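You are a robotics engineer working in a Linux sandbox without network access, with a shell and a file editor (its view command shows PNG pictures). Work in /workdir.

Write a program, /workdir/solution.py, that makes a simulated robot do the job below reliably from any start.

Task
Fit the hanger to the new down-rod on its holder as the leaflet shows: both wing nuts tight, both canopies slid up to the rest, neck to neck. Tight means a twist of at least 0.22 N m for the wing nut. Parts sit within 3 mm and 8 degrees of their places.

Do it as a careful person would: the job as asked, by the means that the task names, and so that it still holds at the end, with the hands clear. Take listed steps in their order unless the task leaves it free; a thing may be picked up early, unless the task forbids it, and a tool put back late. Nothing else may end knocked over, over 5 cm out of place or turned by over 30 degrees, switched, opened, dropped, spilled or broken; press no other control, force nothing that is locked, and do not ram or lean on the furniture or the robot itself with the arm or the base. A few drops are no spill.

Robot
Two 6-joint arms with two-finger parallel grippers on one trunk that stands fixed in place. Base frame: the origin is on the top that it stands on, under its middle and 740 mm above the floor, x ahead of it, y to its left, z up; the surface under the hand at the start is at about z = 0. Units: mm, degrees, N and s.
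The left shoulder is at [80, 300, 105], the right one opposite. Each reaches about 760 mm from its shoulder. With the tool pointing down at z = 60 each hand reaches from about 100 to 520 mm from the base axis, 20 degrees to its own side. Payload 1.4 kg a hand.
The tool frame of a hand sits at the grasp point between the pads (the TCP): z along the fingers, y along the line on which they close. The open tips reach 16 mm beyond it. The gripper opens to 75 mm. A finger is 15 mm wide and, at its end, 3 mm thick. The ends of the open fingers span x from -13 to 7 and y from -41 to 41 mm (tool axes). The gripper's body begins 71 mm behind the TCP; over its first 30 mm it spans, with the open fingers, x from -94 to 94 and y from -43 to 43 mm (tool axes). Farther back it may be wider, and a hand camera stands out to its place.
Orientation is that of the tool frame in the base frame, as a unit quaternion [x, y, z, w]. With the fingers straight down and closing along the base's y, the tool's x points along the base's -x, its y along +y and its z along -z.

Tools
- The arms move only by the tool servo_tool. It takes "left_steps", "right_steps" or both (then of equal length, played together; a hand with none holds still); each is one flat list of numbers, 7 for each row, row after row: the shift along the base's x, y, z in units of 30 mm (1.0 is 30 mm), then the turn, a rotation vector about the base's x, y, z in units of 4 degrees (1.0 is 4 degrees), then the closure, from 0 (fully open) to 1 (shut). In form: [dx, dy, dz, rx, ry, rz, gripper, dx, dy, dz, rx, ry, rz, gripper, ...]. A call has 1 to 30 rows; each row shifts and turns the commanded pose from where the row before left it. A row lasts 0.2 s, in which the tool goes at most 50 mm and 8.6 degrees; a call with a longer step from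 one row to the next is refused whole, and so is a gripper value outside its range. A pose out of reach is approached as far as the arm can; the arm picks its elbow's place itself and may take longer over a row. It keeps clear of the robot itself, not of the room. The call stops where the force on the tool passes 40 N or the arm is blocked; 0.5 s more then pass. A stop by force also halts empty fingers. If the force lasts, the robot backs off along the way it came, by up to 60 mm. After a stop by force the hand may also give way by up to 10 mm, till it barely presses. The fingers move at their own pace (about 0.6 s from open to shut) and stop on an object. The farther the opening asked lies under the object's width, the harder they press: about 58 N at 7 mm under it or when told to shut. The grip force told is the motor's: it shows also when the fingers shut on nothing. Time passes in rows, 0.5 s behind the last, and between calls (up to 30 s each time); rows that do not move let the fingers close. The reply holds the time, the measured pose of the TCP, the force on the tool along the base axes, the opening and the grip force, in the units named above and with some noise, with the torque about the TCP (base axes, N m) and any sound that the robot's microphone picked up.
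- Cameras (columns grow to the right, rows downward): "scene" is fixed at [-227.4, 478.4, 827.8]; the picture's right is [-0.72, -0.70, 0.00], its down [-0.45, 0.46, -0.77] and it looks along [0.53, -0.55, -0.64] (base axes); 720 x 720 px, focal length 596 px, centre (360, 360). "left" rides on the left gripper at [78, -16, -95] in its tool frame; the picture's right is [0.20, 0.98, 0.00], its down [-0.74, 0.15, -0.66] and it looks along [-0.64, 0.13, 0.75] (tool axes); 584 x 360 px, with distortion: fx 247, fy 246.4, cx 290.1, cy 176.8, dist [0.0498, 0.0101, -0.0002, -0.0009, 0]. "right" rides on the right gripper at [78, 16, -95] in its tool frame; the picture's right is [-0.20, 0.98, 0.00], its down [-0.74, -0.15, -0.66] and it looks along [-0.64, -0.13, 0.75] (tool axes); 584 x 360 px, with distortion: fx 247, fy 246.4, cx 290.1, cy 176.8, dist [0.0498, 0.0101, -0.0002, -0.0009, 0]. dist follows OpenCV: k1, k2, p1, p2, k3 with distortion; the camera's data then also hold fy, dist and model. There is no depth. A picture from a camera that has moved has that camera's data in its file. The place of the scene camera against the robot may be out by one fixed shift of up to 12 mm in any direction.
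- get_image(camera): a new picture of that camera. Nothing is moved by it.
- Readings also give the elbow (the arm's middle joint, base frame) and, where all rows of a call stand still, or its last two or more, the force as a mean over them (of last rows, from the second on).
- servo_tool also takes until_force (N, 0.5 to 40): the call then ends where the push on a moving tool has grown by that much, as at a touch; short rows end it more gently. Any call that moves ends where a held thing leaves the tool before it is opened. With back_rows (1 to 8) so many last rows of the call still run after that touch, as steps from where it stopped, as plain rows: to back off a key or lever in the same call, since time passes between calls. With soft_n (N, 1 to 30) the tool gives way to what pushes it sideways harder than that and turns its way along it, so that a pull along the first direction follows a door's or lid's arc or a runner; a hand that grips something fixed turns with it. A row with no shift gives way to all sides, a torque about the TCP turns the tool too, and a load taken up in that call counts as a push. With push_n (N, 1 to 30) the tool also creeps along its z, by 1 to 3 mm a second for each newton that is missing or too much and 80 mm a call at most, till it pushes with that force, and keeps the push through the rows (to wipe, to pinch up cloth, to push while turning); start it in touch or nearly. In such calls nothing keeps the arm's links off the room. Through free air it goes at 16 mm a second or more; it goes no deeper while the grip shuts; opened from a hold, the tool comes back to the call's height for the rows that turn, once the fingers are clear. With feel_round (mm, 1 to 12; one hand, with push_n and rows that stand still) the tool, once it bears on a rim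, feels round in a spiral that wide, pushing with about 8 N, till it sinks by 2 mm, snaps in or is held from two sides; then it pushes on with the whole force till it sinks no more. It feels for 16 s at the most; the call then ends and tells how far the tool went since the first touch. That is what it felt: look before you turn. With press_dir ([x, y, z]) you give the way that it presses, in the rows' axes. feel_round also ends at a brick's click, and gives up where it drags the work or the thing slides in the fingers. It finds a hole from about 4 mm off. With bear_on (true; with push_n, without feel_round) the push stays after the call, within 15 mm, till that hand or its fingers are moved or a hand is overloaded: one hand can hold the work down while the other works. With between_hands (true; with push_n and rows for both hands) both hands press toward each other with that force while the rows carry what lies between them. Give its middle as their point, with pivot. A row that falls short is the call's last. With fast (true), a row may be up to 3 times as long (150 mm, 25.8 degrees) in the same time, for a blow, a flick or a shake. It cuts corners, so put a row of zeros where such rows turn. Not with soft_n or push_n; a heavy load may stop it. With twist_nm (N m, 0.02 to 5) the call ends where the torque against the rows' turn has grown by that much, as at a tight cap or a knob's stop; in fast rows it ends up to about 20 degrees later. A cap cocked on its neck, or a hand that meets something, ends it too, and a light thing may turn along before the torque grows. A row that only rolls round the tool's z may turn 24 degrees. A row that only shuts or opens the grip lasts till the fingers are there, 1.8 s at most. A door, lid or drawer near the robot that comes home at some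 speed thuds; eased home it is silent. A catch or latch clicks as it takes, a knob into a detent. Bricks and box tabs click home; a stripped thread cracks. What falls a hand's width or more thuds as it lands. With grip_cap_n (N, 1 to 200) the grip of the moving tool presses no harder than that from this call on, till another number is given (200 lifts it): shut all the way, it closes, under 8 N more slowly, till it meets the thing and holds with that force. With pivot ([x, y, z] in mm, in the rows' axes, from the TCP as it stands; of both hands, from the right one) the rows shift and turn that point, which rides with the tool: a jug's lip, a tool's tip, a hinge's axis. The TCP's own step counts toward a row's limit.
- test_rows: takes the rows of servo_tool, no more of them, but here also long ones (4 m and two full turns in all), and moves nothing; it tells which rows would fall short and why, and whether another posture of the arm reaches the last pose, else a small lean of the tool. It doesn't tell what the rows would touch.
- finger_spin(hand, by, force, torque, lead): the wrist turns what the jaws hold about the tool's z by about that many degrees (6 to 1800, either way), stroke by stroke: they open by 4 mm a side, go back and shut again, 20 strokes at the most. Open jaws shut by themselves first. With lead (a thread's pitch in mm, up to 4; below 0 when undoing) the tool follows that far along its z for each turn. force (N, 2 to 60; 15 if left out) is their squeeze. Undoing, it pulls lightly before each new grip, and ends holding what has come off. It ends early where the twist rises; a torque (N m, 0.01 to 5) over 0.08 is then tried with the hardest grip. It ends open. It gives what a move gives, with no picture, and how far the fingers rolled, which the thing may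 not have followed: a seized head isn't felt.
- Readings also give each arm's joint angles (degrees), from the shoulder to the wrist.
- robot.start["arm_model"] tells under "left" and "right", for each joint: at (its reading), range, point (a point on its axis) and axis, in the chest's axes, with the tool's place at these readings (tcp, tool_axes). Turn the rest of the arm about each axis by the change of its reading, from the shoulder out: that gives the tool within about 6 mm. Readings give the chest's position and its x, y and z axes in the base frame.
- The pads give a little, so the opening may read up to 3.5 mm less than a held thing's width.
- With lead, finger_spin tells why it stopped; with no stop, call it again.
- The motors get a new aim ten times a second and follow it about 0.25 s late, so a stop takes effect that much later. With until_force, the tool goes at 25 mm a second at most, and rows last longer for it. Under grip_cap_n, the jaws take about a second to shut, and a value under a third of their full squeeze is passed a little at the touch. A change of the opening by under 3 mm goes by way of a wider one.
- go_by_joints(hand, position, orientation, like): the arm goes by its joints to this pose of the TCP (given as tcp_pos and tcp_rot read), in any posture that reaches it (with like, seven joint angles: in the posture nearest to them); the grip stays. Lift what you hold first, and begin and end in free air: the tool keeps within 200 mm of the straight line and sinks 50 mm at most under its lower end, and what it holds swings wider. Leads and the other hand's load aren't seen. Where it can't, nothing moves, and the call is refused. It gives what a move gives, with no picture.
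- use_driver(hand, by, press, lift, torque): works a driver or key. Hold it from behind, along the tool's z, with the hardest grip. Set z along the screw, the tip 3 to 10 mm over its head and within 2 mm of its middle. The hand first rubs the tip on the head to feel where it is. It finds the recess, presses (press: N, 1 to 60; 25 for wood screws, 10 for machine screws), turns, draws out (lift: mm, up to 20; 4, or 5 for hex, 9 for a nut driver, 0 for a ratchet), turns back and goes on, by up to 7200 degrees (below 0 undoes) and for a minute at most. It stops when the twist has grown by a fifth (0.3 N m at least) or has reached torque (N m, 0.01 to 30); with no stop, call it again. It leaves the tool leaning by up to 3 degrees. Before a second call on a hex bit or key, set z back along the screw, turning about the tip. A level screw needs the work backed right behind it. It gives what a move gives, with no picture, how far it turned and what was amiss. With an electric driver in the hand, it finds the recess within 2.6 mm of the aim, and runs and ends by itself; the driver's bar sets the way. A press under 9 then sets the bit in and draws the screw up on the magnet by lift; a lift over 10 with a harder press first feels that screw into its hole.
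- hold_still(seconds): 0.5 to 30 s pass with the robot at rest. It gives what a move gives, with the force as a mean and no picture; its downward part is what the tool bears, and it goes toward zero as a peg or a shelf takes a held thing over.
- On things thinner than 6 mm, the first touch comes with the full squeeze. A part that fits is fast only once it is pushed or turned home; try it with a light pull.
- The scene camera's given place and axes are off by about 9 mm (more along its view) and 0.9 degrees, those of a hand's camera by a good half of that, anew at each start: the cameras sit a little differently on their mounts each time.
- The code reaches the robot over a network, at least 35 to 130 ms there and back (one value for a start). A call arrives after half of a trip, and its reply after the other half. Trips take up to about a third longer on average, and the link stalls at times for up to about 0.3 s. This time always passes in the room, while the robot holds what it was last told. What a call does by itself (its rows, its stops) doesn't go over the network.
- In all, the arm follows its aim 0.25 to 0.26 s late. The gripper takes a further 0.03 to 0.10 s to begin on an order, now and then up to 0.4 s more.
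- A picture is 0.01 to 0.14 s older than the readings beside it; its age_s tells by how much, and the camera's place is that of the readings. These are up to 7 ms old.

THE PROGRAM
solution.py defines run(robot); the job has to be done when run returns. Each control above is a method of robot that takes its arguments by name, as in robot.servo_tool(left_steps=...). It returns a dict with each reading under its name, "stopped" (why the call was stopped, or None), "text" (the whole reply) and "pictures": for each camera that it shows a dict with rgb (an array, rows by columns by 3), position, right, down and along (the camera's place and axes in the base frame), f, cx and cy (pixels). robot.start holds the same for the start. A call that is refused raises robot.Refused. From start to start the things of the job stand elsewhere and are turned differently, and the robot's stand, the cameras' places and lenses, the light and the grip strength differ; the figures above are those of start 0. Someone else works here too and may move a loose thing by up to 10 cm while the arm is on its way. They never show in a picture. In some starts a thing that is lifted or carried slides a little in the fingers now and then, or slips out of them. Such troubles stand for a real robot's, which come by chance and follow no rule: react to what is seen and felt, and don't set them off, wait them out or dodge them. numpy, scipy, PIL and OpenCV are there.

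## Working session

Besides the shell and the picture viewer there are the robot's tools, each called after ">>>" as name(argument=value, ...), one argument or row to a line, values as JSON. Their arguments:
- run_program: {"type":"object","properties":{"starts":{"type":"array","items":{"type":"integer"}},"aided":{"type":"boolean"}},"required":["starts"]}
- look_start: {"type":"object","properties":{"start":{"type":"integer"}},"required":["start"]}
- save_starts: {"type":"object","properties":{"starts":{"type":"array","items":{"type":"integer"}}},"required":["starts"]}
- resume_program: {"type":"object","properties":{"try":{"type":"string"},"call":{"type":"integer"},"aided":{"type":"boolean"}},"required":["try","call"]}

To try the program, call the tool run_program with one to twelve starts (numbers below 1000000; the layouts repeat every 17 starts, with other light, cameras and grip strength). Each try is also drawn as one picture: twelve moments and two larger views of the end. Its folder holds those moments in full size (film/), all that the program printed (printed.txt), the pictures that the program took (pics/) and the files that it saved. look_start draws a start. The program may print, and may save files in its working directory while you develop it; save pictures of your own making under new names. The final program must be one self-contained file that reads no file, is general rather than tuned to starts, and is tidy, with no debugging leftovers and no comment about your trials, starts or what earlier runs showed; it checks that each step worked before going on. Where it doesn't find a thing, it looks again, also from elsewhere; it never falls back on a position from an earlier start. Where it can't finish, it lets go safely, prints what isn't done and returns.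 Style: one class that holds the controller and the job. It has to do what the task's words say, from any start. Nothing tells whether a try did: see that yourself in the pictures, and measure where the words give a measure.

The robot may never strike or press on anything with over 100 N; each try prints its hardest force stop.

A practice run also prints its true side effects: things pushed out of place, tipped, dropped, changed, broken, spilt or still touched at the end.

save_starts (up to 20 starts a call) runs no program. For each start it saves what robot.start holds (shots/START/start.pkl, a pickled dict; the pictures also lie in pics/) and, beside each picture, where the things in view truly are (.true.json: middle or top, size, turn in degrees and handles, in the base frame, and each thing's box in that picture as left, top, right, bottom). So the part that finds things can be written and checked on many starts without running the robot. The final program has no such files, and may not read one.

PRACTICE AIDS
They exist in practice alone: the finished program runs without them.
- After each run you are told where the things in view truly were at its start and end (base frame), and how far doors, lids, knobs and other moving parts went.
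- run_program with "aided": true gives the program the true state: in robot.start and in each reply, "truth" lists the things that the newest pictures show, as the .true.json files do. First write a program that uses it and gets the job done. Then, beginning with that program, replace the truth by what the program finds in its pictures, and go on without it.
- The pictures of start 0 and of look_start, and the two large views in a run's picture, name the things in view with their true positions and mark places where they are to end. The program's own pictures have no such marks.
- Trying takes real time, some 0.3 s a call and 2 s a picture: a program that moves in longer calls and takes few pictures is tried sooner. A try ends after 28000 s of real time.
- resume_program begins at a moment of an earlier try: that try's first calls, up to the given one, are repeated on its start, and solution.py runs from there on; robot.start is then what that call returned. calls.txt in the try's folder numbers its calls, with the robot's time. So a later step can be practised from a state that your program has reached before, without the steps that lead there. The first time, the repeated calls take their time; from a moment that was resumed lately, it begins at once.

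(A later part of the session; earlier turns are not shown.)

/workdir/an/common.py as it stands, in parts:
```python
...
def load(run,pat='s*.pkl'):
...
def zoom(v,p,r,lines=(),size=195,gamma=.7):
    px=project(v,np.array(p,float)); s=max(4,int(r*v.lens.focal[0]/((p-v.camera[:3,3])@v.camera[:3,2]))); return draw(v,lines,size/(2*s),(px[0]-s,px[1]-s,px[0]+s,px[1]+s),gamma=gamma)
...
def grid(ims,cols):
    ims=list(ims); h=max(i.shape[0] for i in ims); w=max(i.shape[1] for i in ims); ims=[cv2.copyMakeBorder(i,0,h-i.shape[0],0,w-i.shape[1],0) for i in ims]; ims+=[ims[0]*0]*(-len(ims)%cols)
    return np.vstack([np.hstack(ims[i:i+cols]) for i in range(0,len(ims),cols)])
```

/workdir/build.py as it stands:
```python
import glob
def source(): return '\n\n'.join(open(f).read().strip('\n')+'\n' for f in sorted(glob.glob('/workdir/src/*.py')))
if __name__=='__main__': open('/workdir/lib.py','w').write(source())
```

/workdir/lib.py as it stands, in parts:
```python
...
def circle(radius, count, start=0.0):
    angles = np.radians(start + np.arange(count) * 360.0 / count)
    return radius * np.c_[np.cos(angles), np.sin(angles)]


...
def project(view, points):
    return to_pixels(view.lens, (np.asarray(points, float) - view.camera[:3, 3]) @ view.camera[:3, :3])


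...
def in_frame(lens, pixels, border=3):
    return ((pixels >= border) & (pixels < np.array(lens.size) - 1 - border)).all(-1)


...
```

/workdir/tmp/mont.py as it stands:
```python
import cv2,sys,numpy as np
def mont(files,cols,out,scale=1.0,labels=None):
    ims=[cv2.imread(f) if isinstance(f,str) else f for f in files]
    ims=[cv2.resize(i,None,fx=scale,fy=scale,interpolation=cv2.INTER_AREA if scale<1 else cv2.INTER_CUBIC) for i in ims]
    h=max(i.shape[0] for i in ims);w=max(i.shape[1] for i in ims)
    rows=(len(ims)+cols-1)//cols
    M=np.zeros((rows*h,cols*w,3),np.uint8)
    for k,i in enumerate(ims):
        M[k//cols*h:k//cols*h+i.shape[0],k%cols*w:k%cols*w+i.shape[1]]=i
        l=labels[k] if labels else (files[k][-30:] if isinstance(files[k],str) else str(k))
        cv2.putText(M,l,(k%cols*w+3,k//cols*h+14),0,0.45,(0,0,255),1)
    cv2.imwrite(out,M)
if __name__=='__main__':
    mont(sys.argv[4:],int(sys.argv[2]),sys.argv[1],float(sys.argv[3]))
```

View /workdir/tmp/a.png

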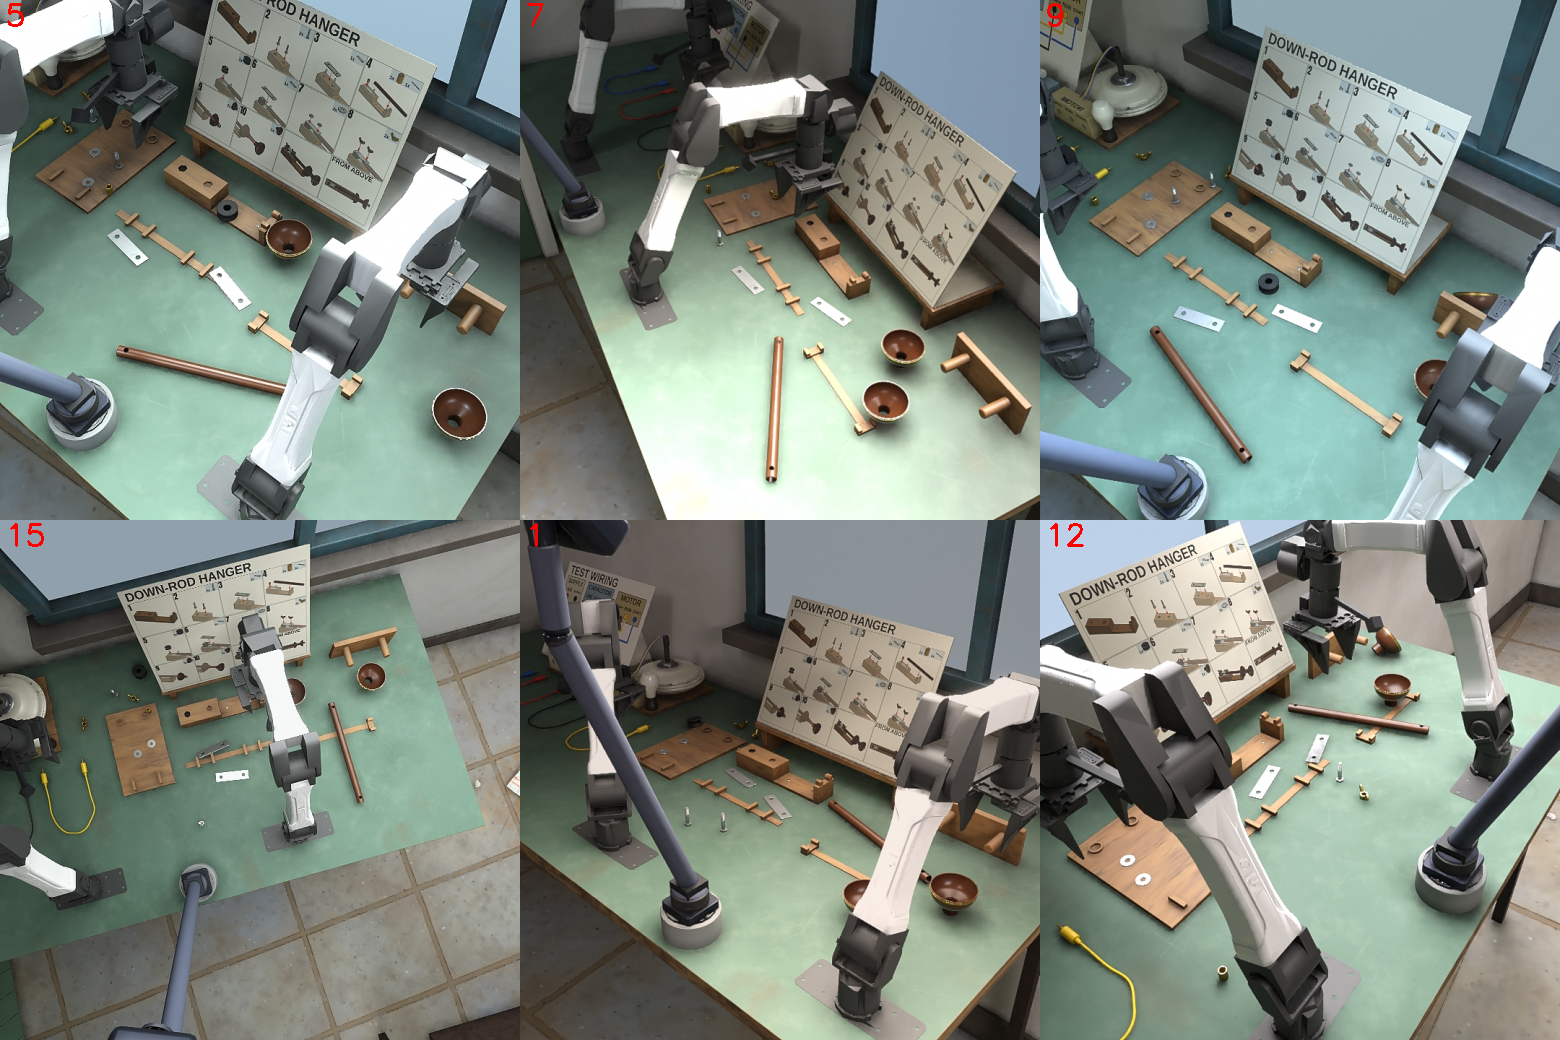

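```bash
cd /workdir && grep -n "scenes.pk" -r an/*.py | head; python - <<'EOF'
import sys; sys.path.insert(0,'/workdir/an')
from common import *
S=pickle.load(open('/workdir/an/scenes.pk','rb')); print(type(S), len(S)); 
x=S[0] if isinstance(S,list) else list(S.values())[0]; print(type(x), vars(x).keys() if hasattr(x,'__dict__') else x)
EOF
cat an/ortho.py; cat an/cad.py
```

```text
<class 'list'> 17
<class 'types.SimpleNamespace'> dict_keys(['rgb', 'lens', 'camera', 'hidden', 'fields'])
import os; os.environ['OMP_NUM_THREADS']='1'; os.environ['OPENBLAS_NUM_THREADS']='1'
import sys; sys.path.insert(0,'/workdir'); sys.path.insert(0,'/workdir/tmp')
from vis import *; from kin import *; from mont import mont
import glob
run='005_start13'
P=[pickle.load(open(f,'rb')) for f in sorted(glob.glob(f'runs/{run}/s*.pkl'))]
P=[p for p in P if p['cam']!='scene']
B=pickle.load(open(f'an/ba_{run}.pkl','rb'))
n=np.array([-2.82e-2,-9.5e-3,1]);n/=np.linalg.norm(n)
G=rz(1.9)@Rot.align_vectors([[0,0,1]],[n])[0].as_matrix(); o=np.array([300,200,300*2.82e-2+200*9.5e-3-13.4])
for i,p in enumerate(P):
    R=G@B['R'][i]; p['position']=G@(B['C'][i]-o)+[300,200,0]; p['right'],p['down'],p['along']=R.T
    p['ok']=np.sum((B['cam']==i)&(B['e']<1))>50
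pickle.dump(P,open('an/P13.pkl','wb'))
def med(box,z,s,PP):
    A=[]
    for p in PP:
        m=np.full((360,584),255,np.uint8); poly=np.array([[215,125],[245,125],[210,290],[335,270],[345,145],[380,145],[500,300],[500,360],[80,360],[85,250]])
        if p['cam']=='right': poly[:,0]=584-poly[:,0]
        cv2.fillPoly(m,[poly],0)
        q=dict(p); q['rgb']=np.where(m[...,None]>0,np.maximum(p['rgb'],1),0).astype(np.uint8)
        t=top(q,*box,z,s).astype(np.float32); t[cv2.erode(t.min(2),np.ones((5,5)))<1]=np.nan; A.append(t)
    im=np.nan_to_num(np.nanmedian(A,0)).astype(np.uint8)
    for x in range(int(box[0]//50+1)*50,box[1],50):
        cv2.line(im,(0,int((box[1]-x)*s)),(12,int((box[1]-x)*s)),(0,255,255)); cv2.putText(im,str(x),(14,int((box[1]-x)*s)+4),0,.4,(0,255,255))
    for y in range(int(box[2]//50+1)*50,box[3],50):
        cv2.line(im,(int((box[3]-y)*s),0),(int((box[3]-y)*s),12),(0,255,255)); cv2.putText(im,str(y),(int((box[3]-y)*s)-10,24),0,.4,(0,255,255))
    return im
if __name__=='__main__':
    PP=[p for p in P if p['ok']][::2]
    a=med((230,580,-380,620),6,1.5,PP); b=med((390,500,60,400),42,3,PP)
    cv2.imwrite('tmp/a.png',np.vstack([a,np.pad(b,((0,0),(0,a.shape[1]-b.shape[1]),(0,0)))]))
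from common import *
def pocket(y,y0,y1,d):
    m=plate_with_hole(d['hw'],y0,y1,0,d['hh'],circle(d['paf']/np.sqrt(3),6)+[0,y],d['hh']-d['pd'],WOOD); m.materials[-6:]=STEEL; return m
def shapes(d):
    w=d['hw']; s=d['sp']
    holder=joined(pocket(0,-s/2,d['hy1'],d),pocket(-s,d['hy0'],-s/2,d),box(-w,w,d['ry1'],d['hy0'],0,d['hb']),box(-w,w,d['ry0'],d['ry1'],0,d['rh']),
        *[box(*sorted((k*d['ci'],k*d['co'])),d['ry0'],d['ry1'],d['rh'],d['ch']) for k in(-1,1)])
    tray=joined(box(-d['tx'],d['tx'],-d['ty'],d['ty'],0,d['th']),
        *[box(d['rx0'],d['rx1'],k*d['rby']-d['rbw'],k*d['rby']+d['rbw'],d['th'],d['rbh']) for k in(-1,1)],
        *[placed(tube(d['gro'],d['gri'],d['th'],d['grh'],WOOD,16),pose((d['grx'],k*d['gry'],0))) for k in(-1,1)])
    rack=joined(box(-d['sw'],d['sw'],-d['sl'],d['sl'],0,d['sh']),*[box(-d['sx'],d['sx'],k*y-d['st'],k*y+d['st'],0,d['sz']) for k in(-1,1) for y in (d['s1'],d['s2'])])
    cradle=joined(box(-d['cw'],d['cw'],-d['cy'],d['cy'],0,d['cz']),*[box(-d['cx'],d['cx'],k*d['cy']-d['ct'],k*d['cy']+d['ct'],0,d['cb']) for k in(-1,1)],
        *[box(*sorted((j*d['cxi'],j*d['cx'])),k*d['cy']-d['ct'],k*d['cy']+d['ct'],d['cb'],d['cc']) for k in(-1,1) for j in(-1,1)])
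    board=joined(box(0,d['bt'],-d['by'],d['by'],0,d['bh']),*[placed(lathe([(0,0),(d['pr'],0),(d['pr'],d['pl']),(0,d['pl'])],WOOD,16),pose((0,k*d['py'],d['pz']),turn(Y,-d['pa']))) for k in(-1,1)])
    return dict(holder=holder,tray=tray,rack=rack,cradle=cradle,board=board)
def frame(p): return pose((p[0],p[1],0),turn(Z,p[2]))
```

```bash
cd /workdir && cat > an/t9.py <<'EOF'
from common import *
S=pickle.load(open('/workdir/an/scenes.pk','rb'))
def wire(v,solids):
    out=[]
    for s in solids:
        A=s[3:12].reshape(3,3); h=s[12:15]; P=[]
        if s[15]:
            for z in (-1,1): P+=list(np.c_[circle(h[0],60),np.full(60,z*h[2])])
        else:
          for ax in range(3):
            o=[i for i in range(3) if i!=ax]
            for a in(-1,1):
                for b in(-1,1):
                    for t in np.linspace(-1,1,int(h[ax]/2.5)+2):
                        p=np.zeros(3); p[ax]=t;p[o[0]]=a;p[o[1]]=b; P.append(p*h)
        P=np.array(P)@A+s[:3]; out.append(project(v,P))
    return out
if __name__=='__main__':
    solids=np.concatenate(eval(sys.argv[1])); at=np.array(eval(sys.argv[2]),float); r=float(sys.argv[3]); ims=[]
    ks=list(map(int,sys.argv[4:])) or range(17)
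    for k in ks:
        v=S[k]
        if not in_frame(v.lens,project(v,at),20): continue
        im=zoom(v,at,r,wire(v,solids),size=390 if len(ks)>6 else 520,gamma=.7); cv2.putText(im,str(k),(5,25),0,1,(0,0,255),2); ims.append(im)
    cv2.imwrite('/workdir/tmp/a.png',grid(ims[:12],4 if len(ks)>6 else 3))
EOF
cd an && python t9.py "[block(15,275,340,600,0,170),block(195,275,-400,400,142,182)]" "(120,380,60)" 260
```

```text
(no output)
```

View /workdir/tmp/a.png

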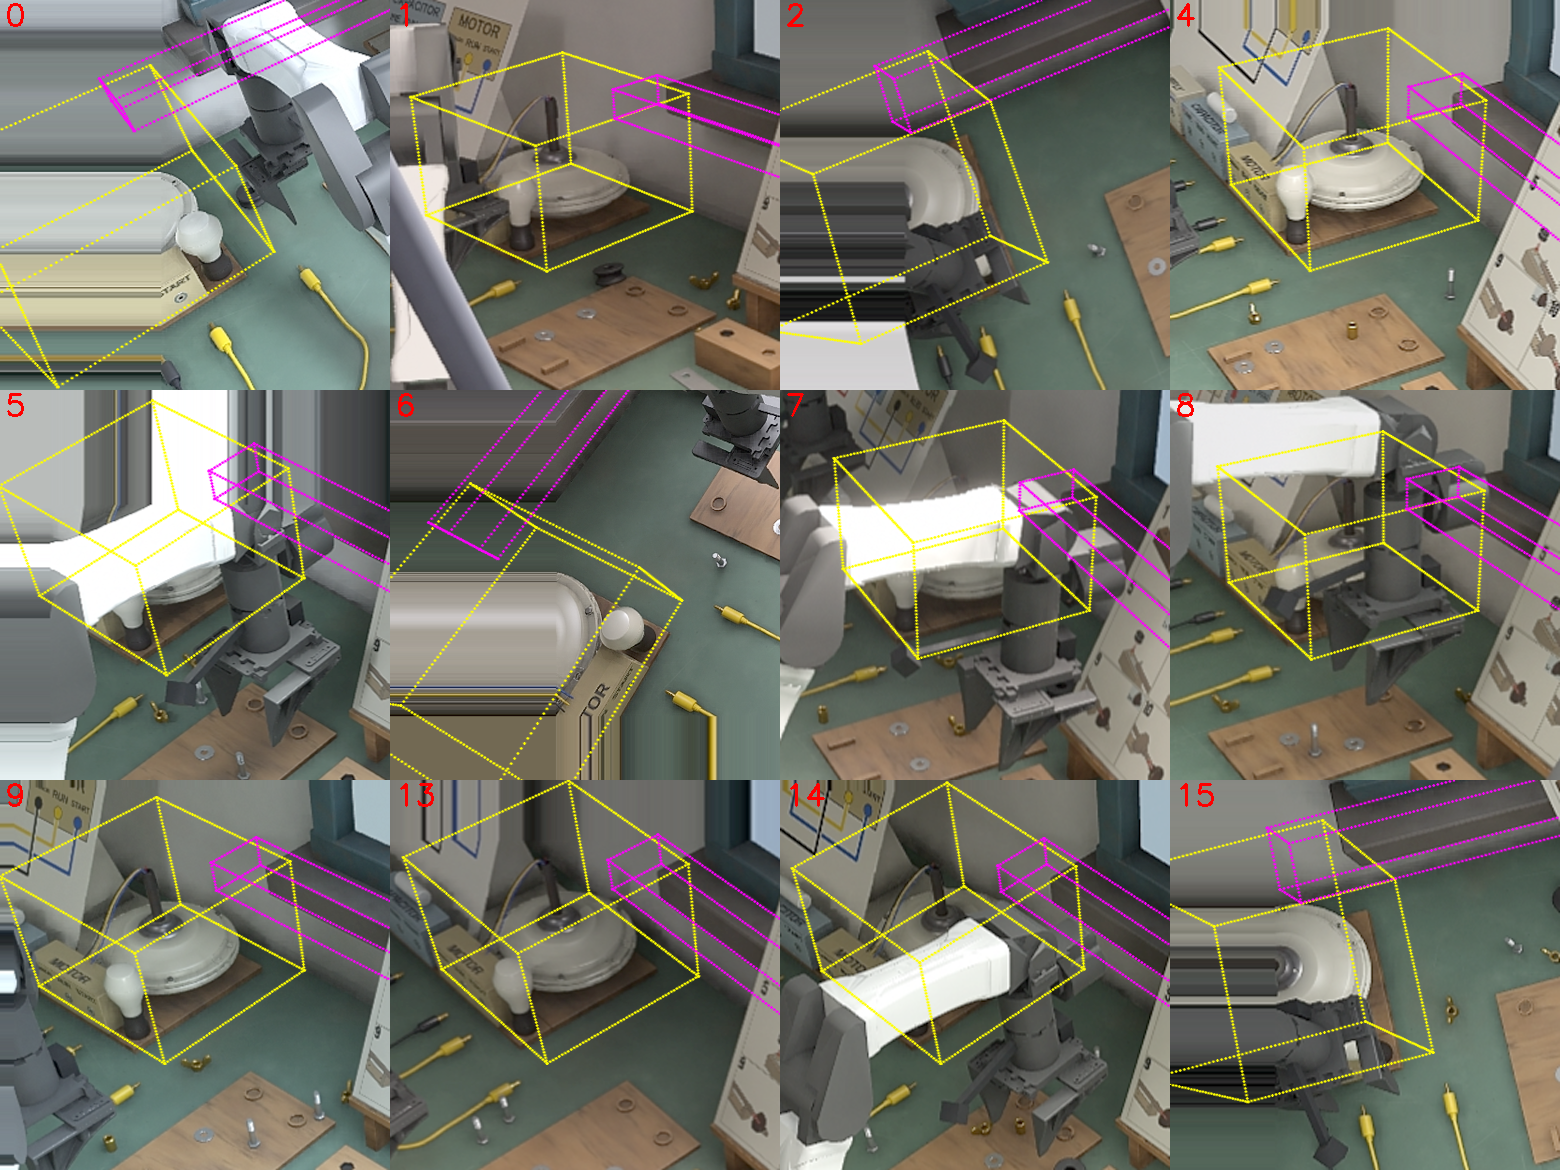

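```bash
cd /workdir/an && python t9.py "[block(15,235,382,700,0,12),drum(22,12,112,pose((38,404,0))),drum(92,12,70,pose((145,482,0))),drum(22,12,170,pose((145,482,0))),block(15,80,440,700,12,70),block(195,275,-400,335,142,182)]" "(100,420,60)" 190 0 1 4 6 9 15
```

```text
(no output)
```

View /workdir/tmp/a.png

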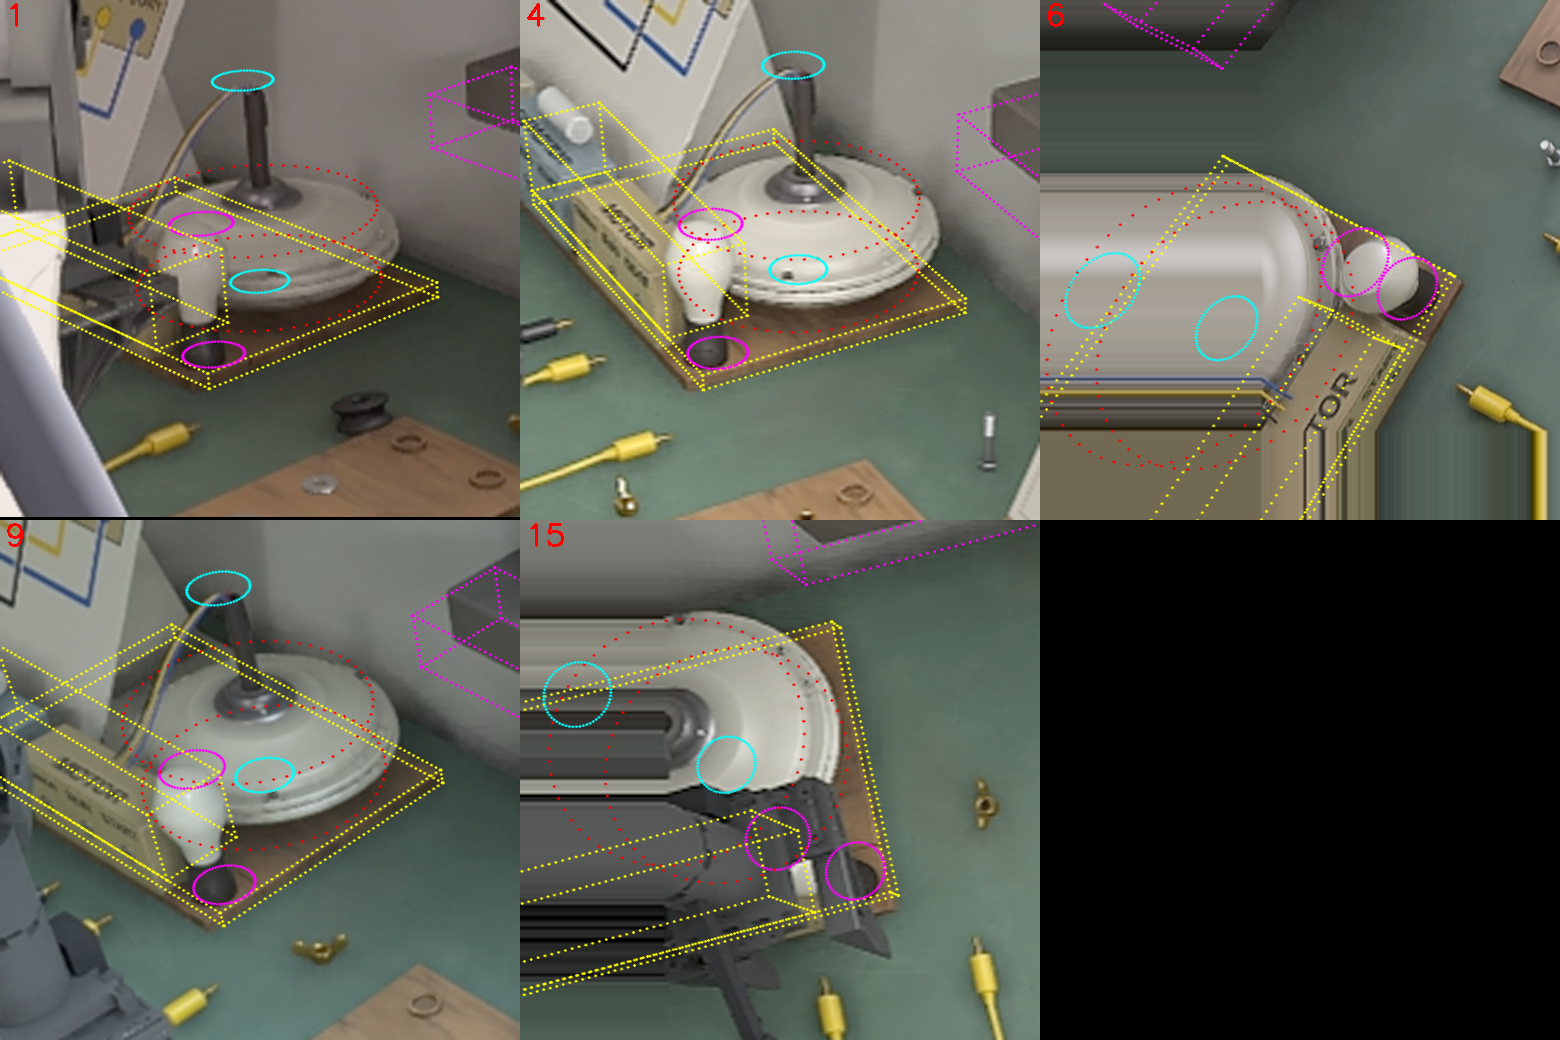

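```bash
cd /workdir/an && python t9.py "[block(-500,270,-790,1000,-1,0),block(-185,-35,318,700,0,14),block(-4,60,-215,215,0,305,LEAFLET),block(59,275,-380,66,58,80)]" "(-120,-120,0)" 700 0 2 7 10 15 16
```

```text
(no output)
```

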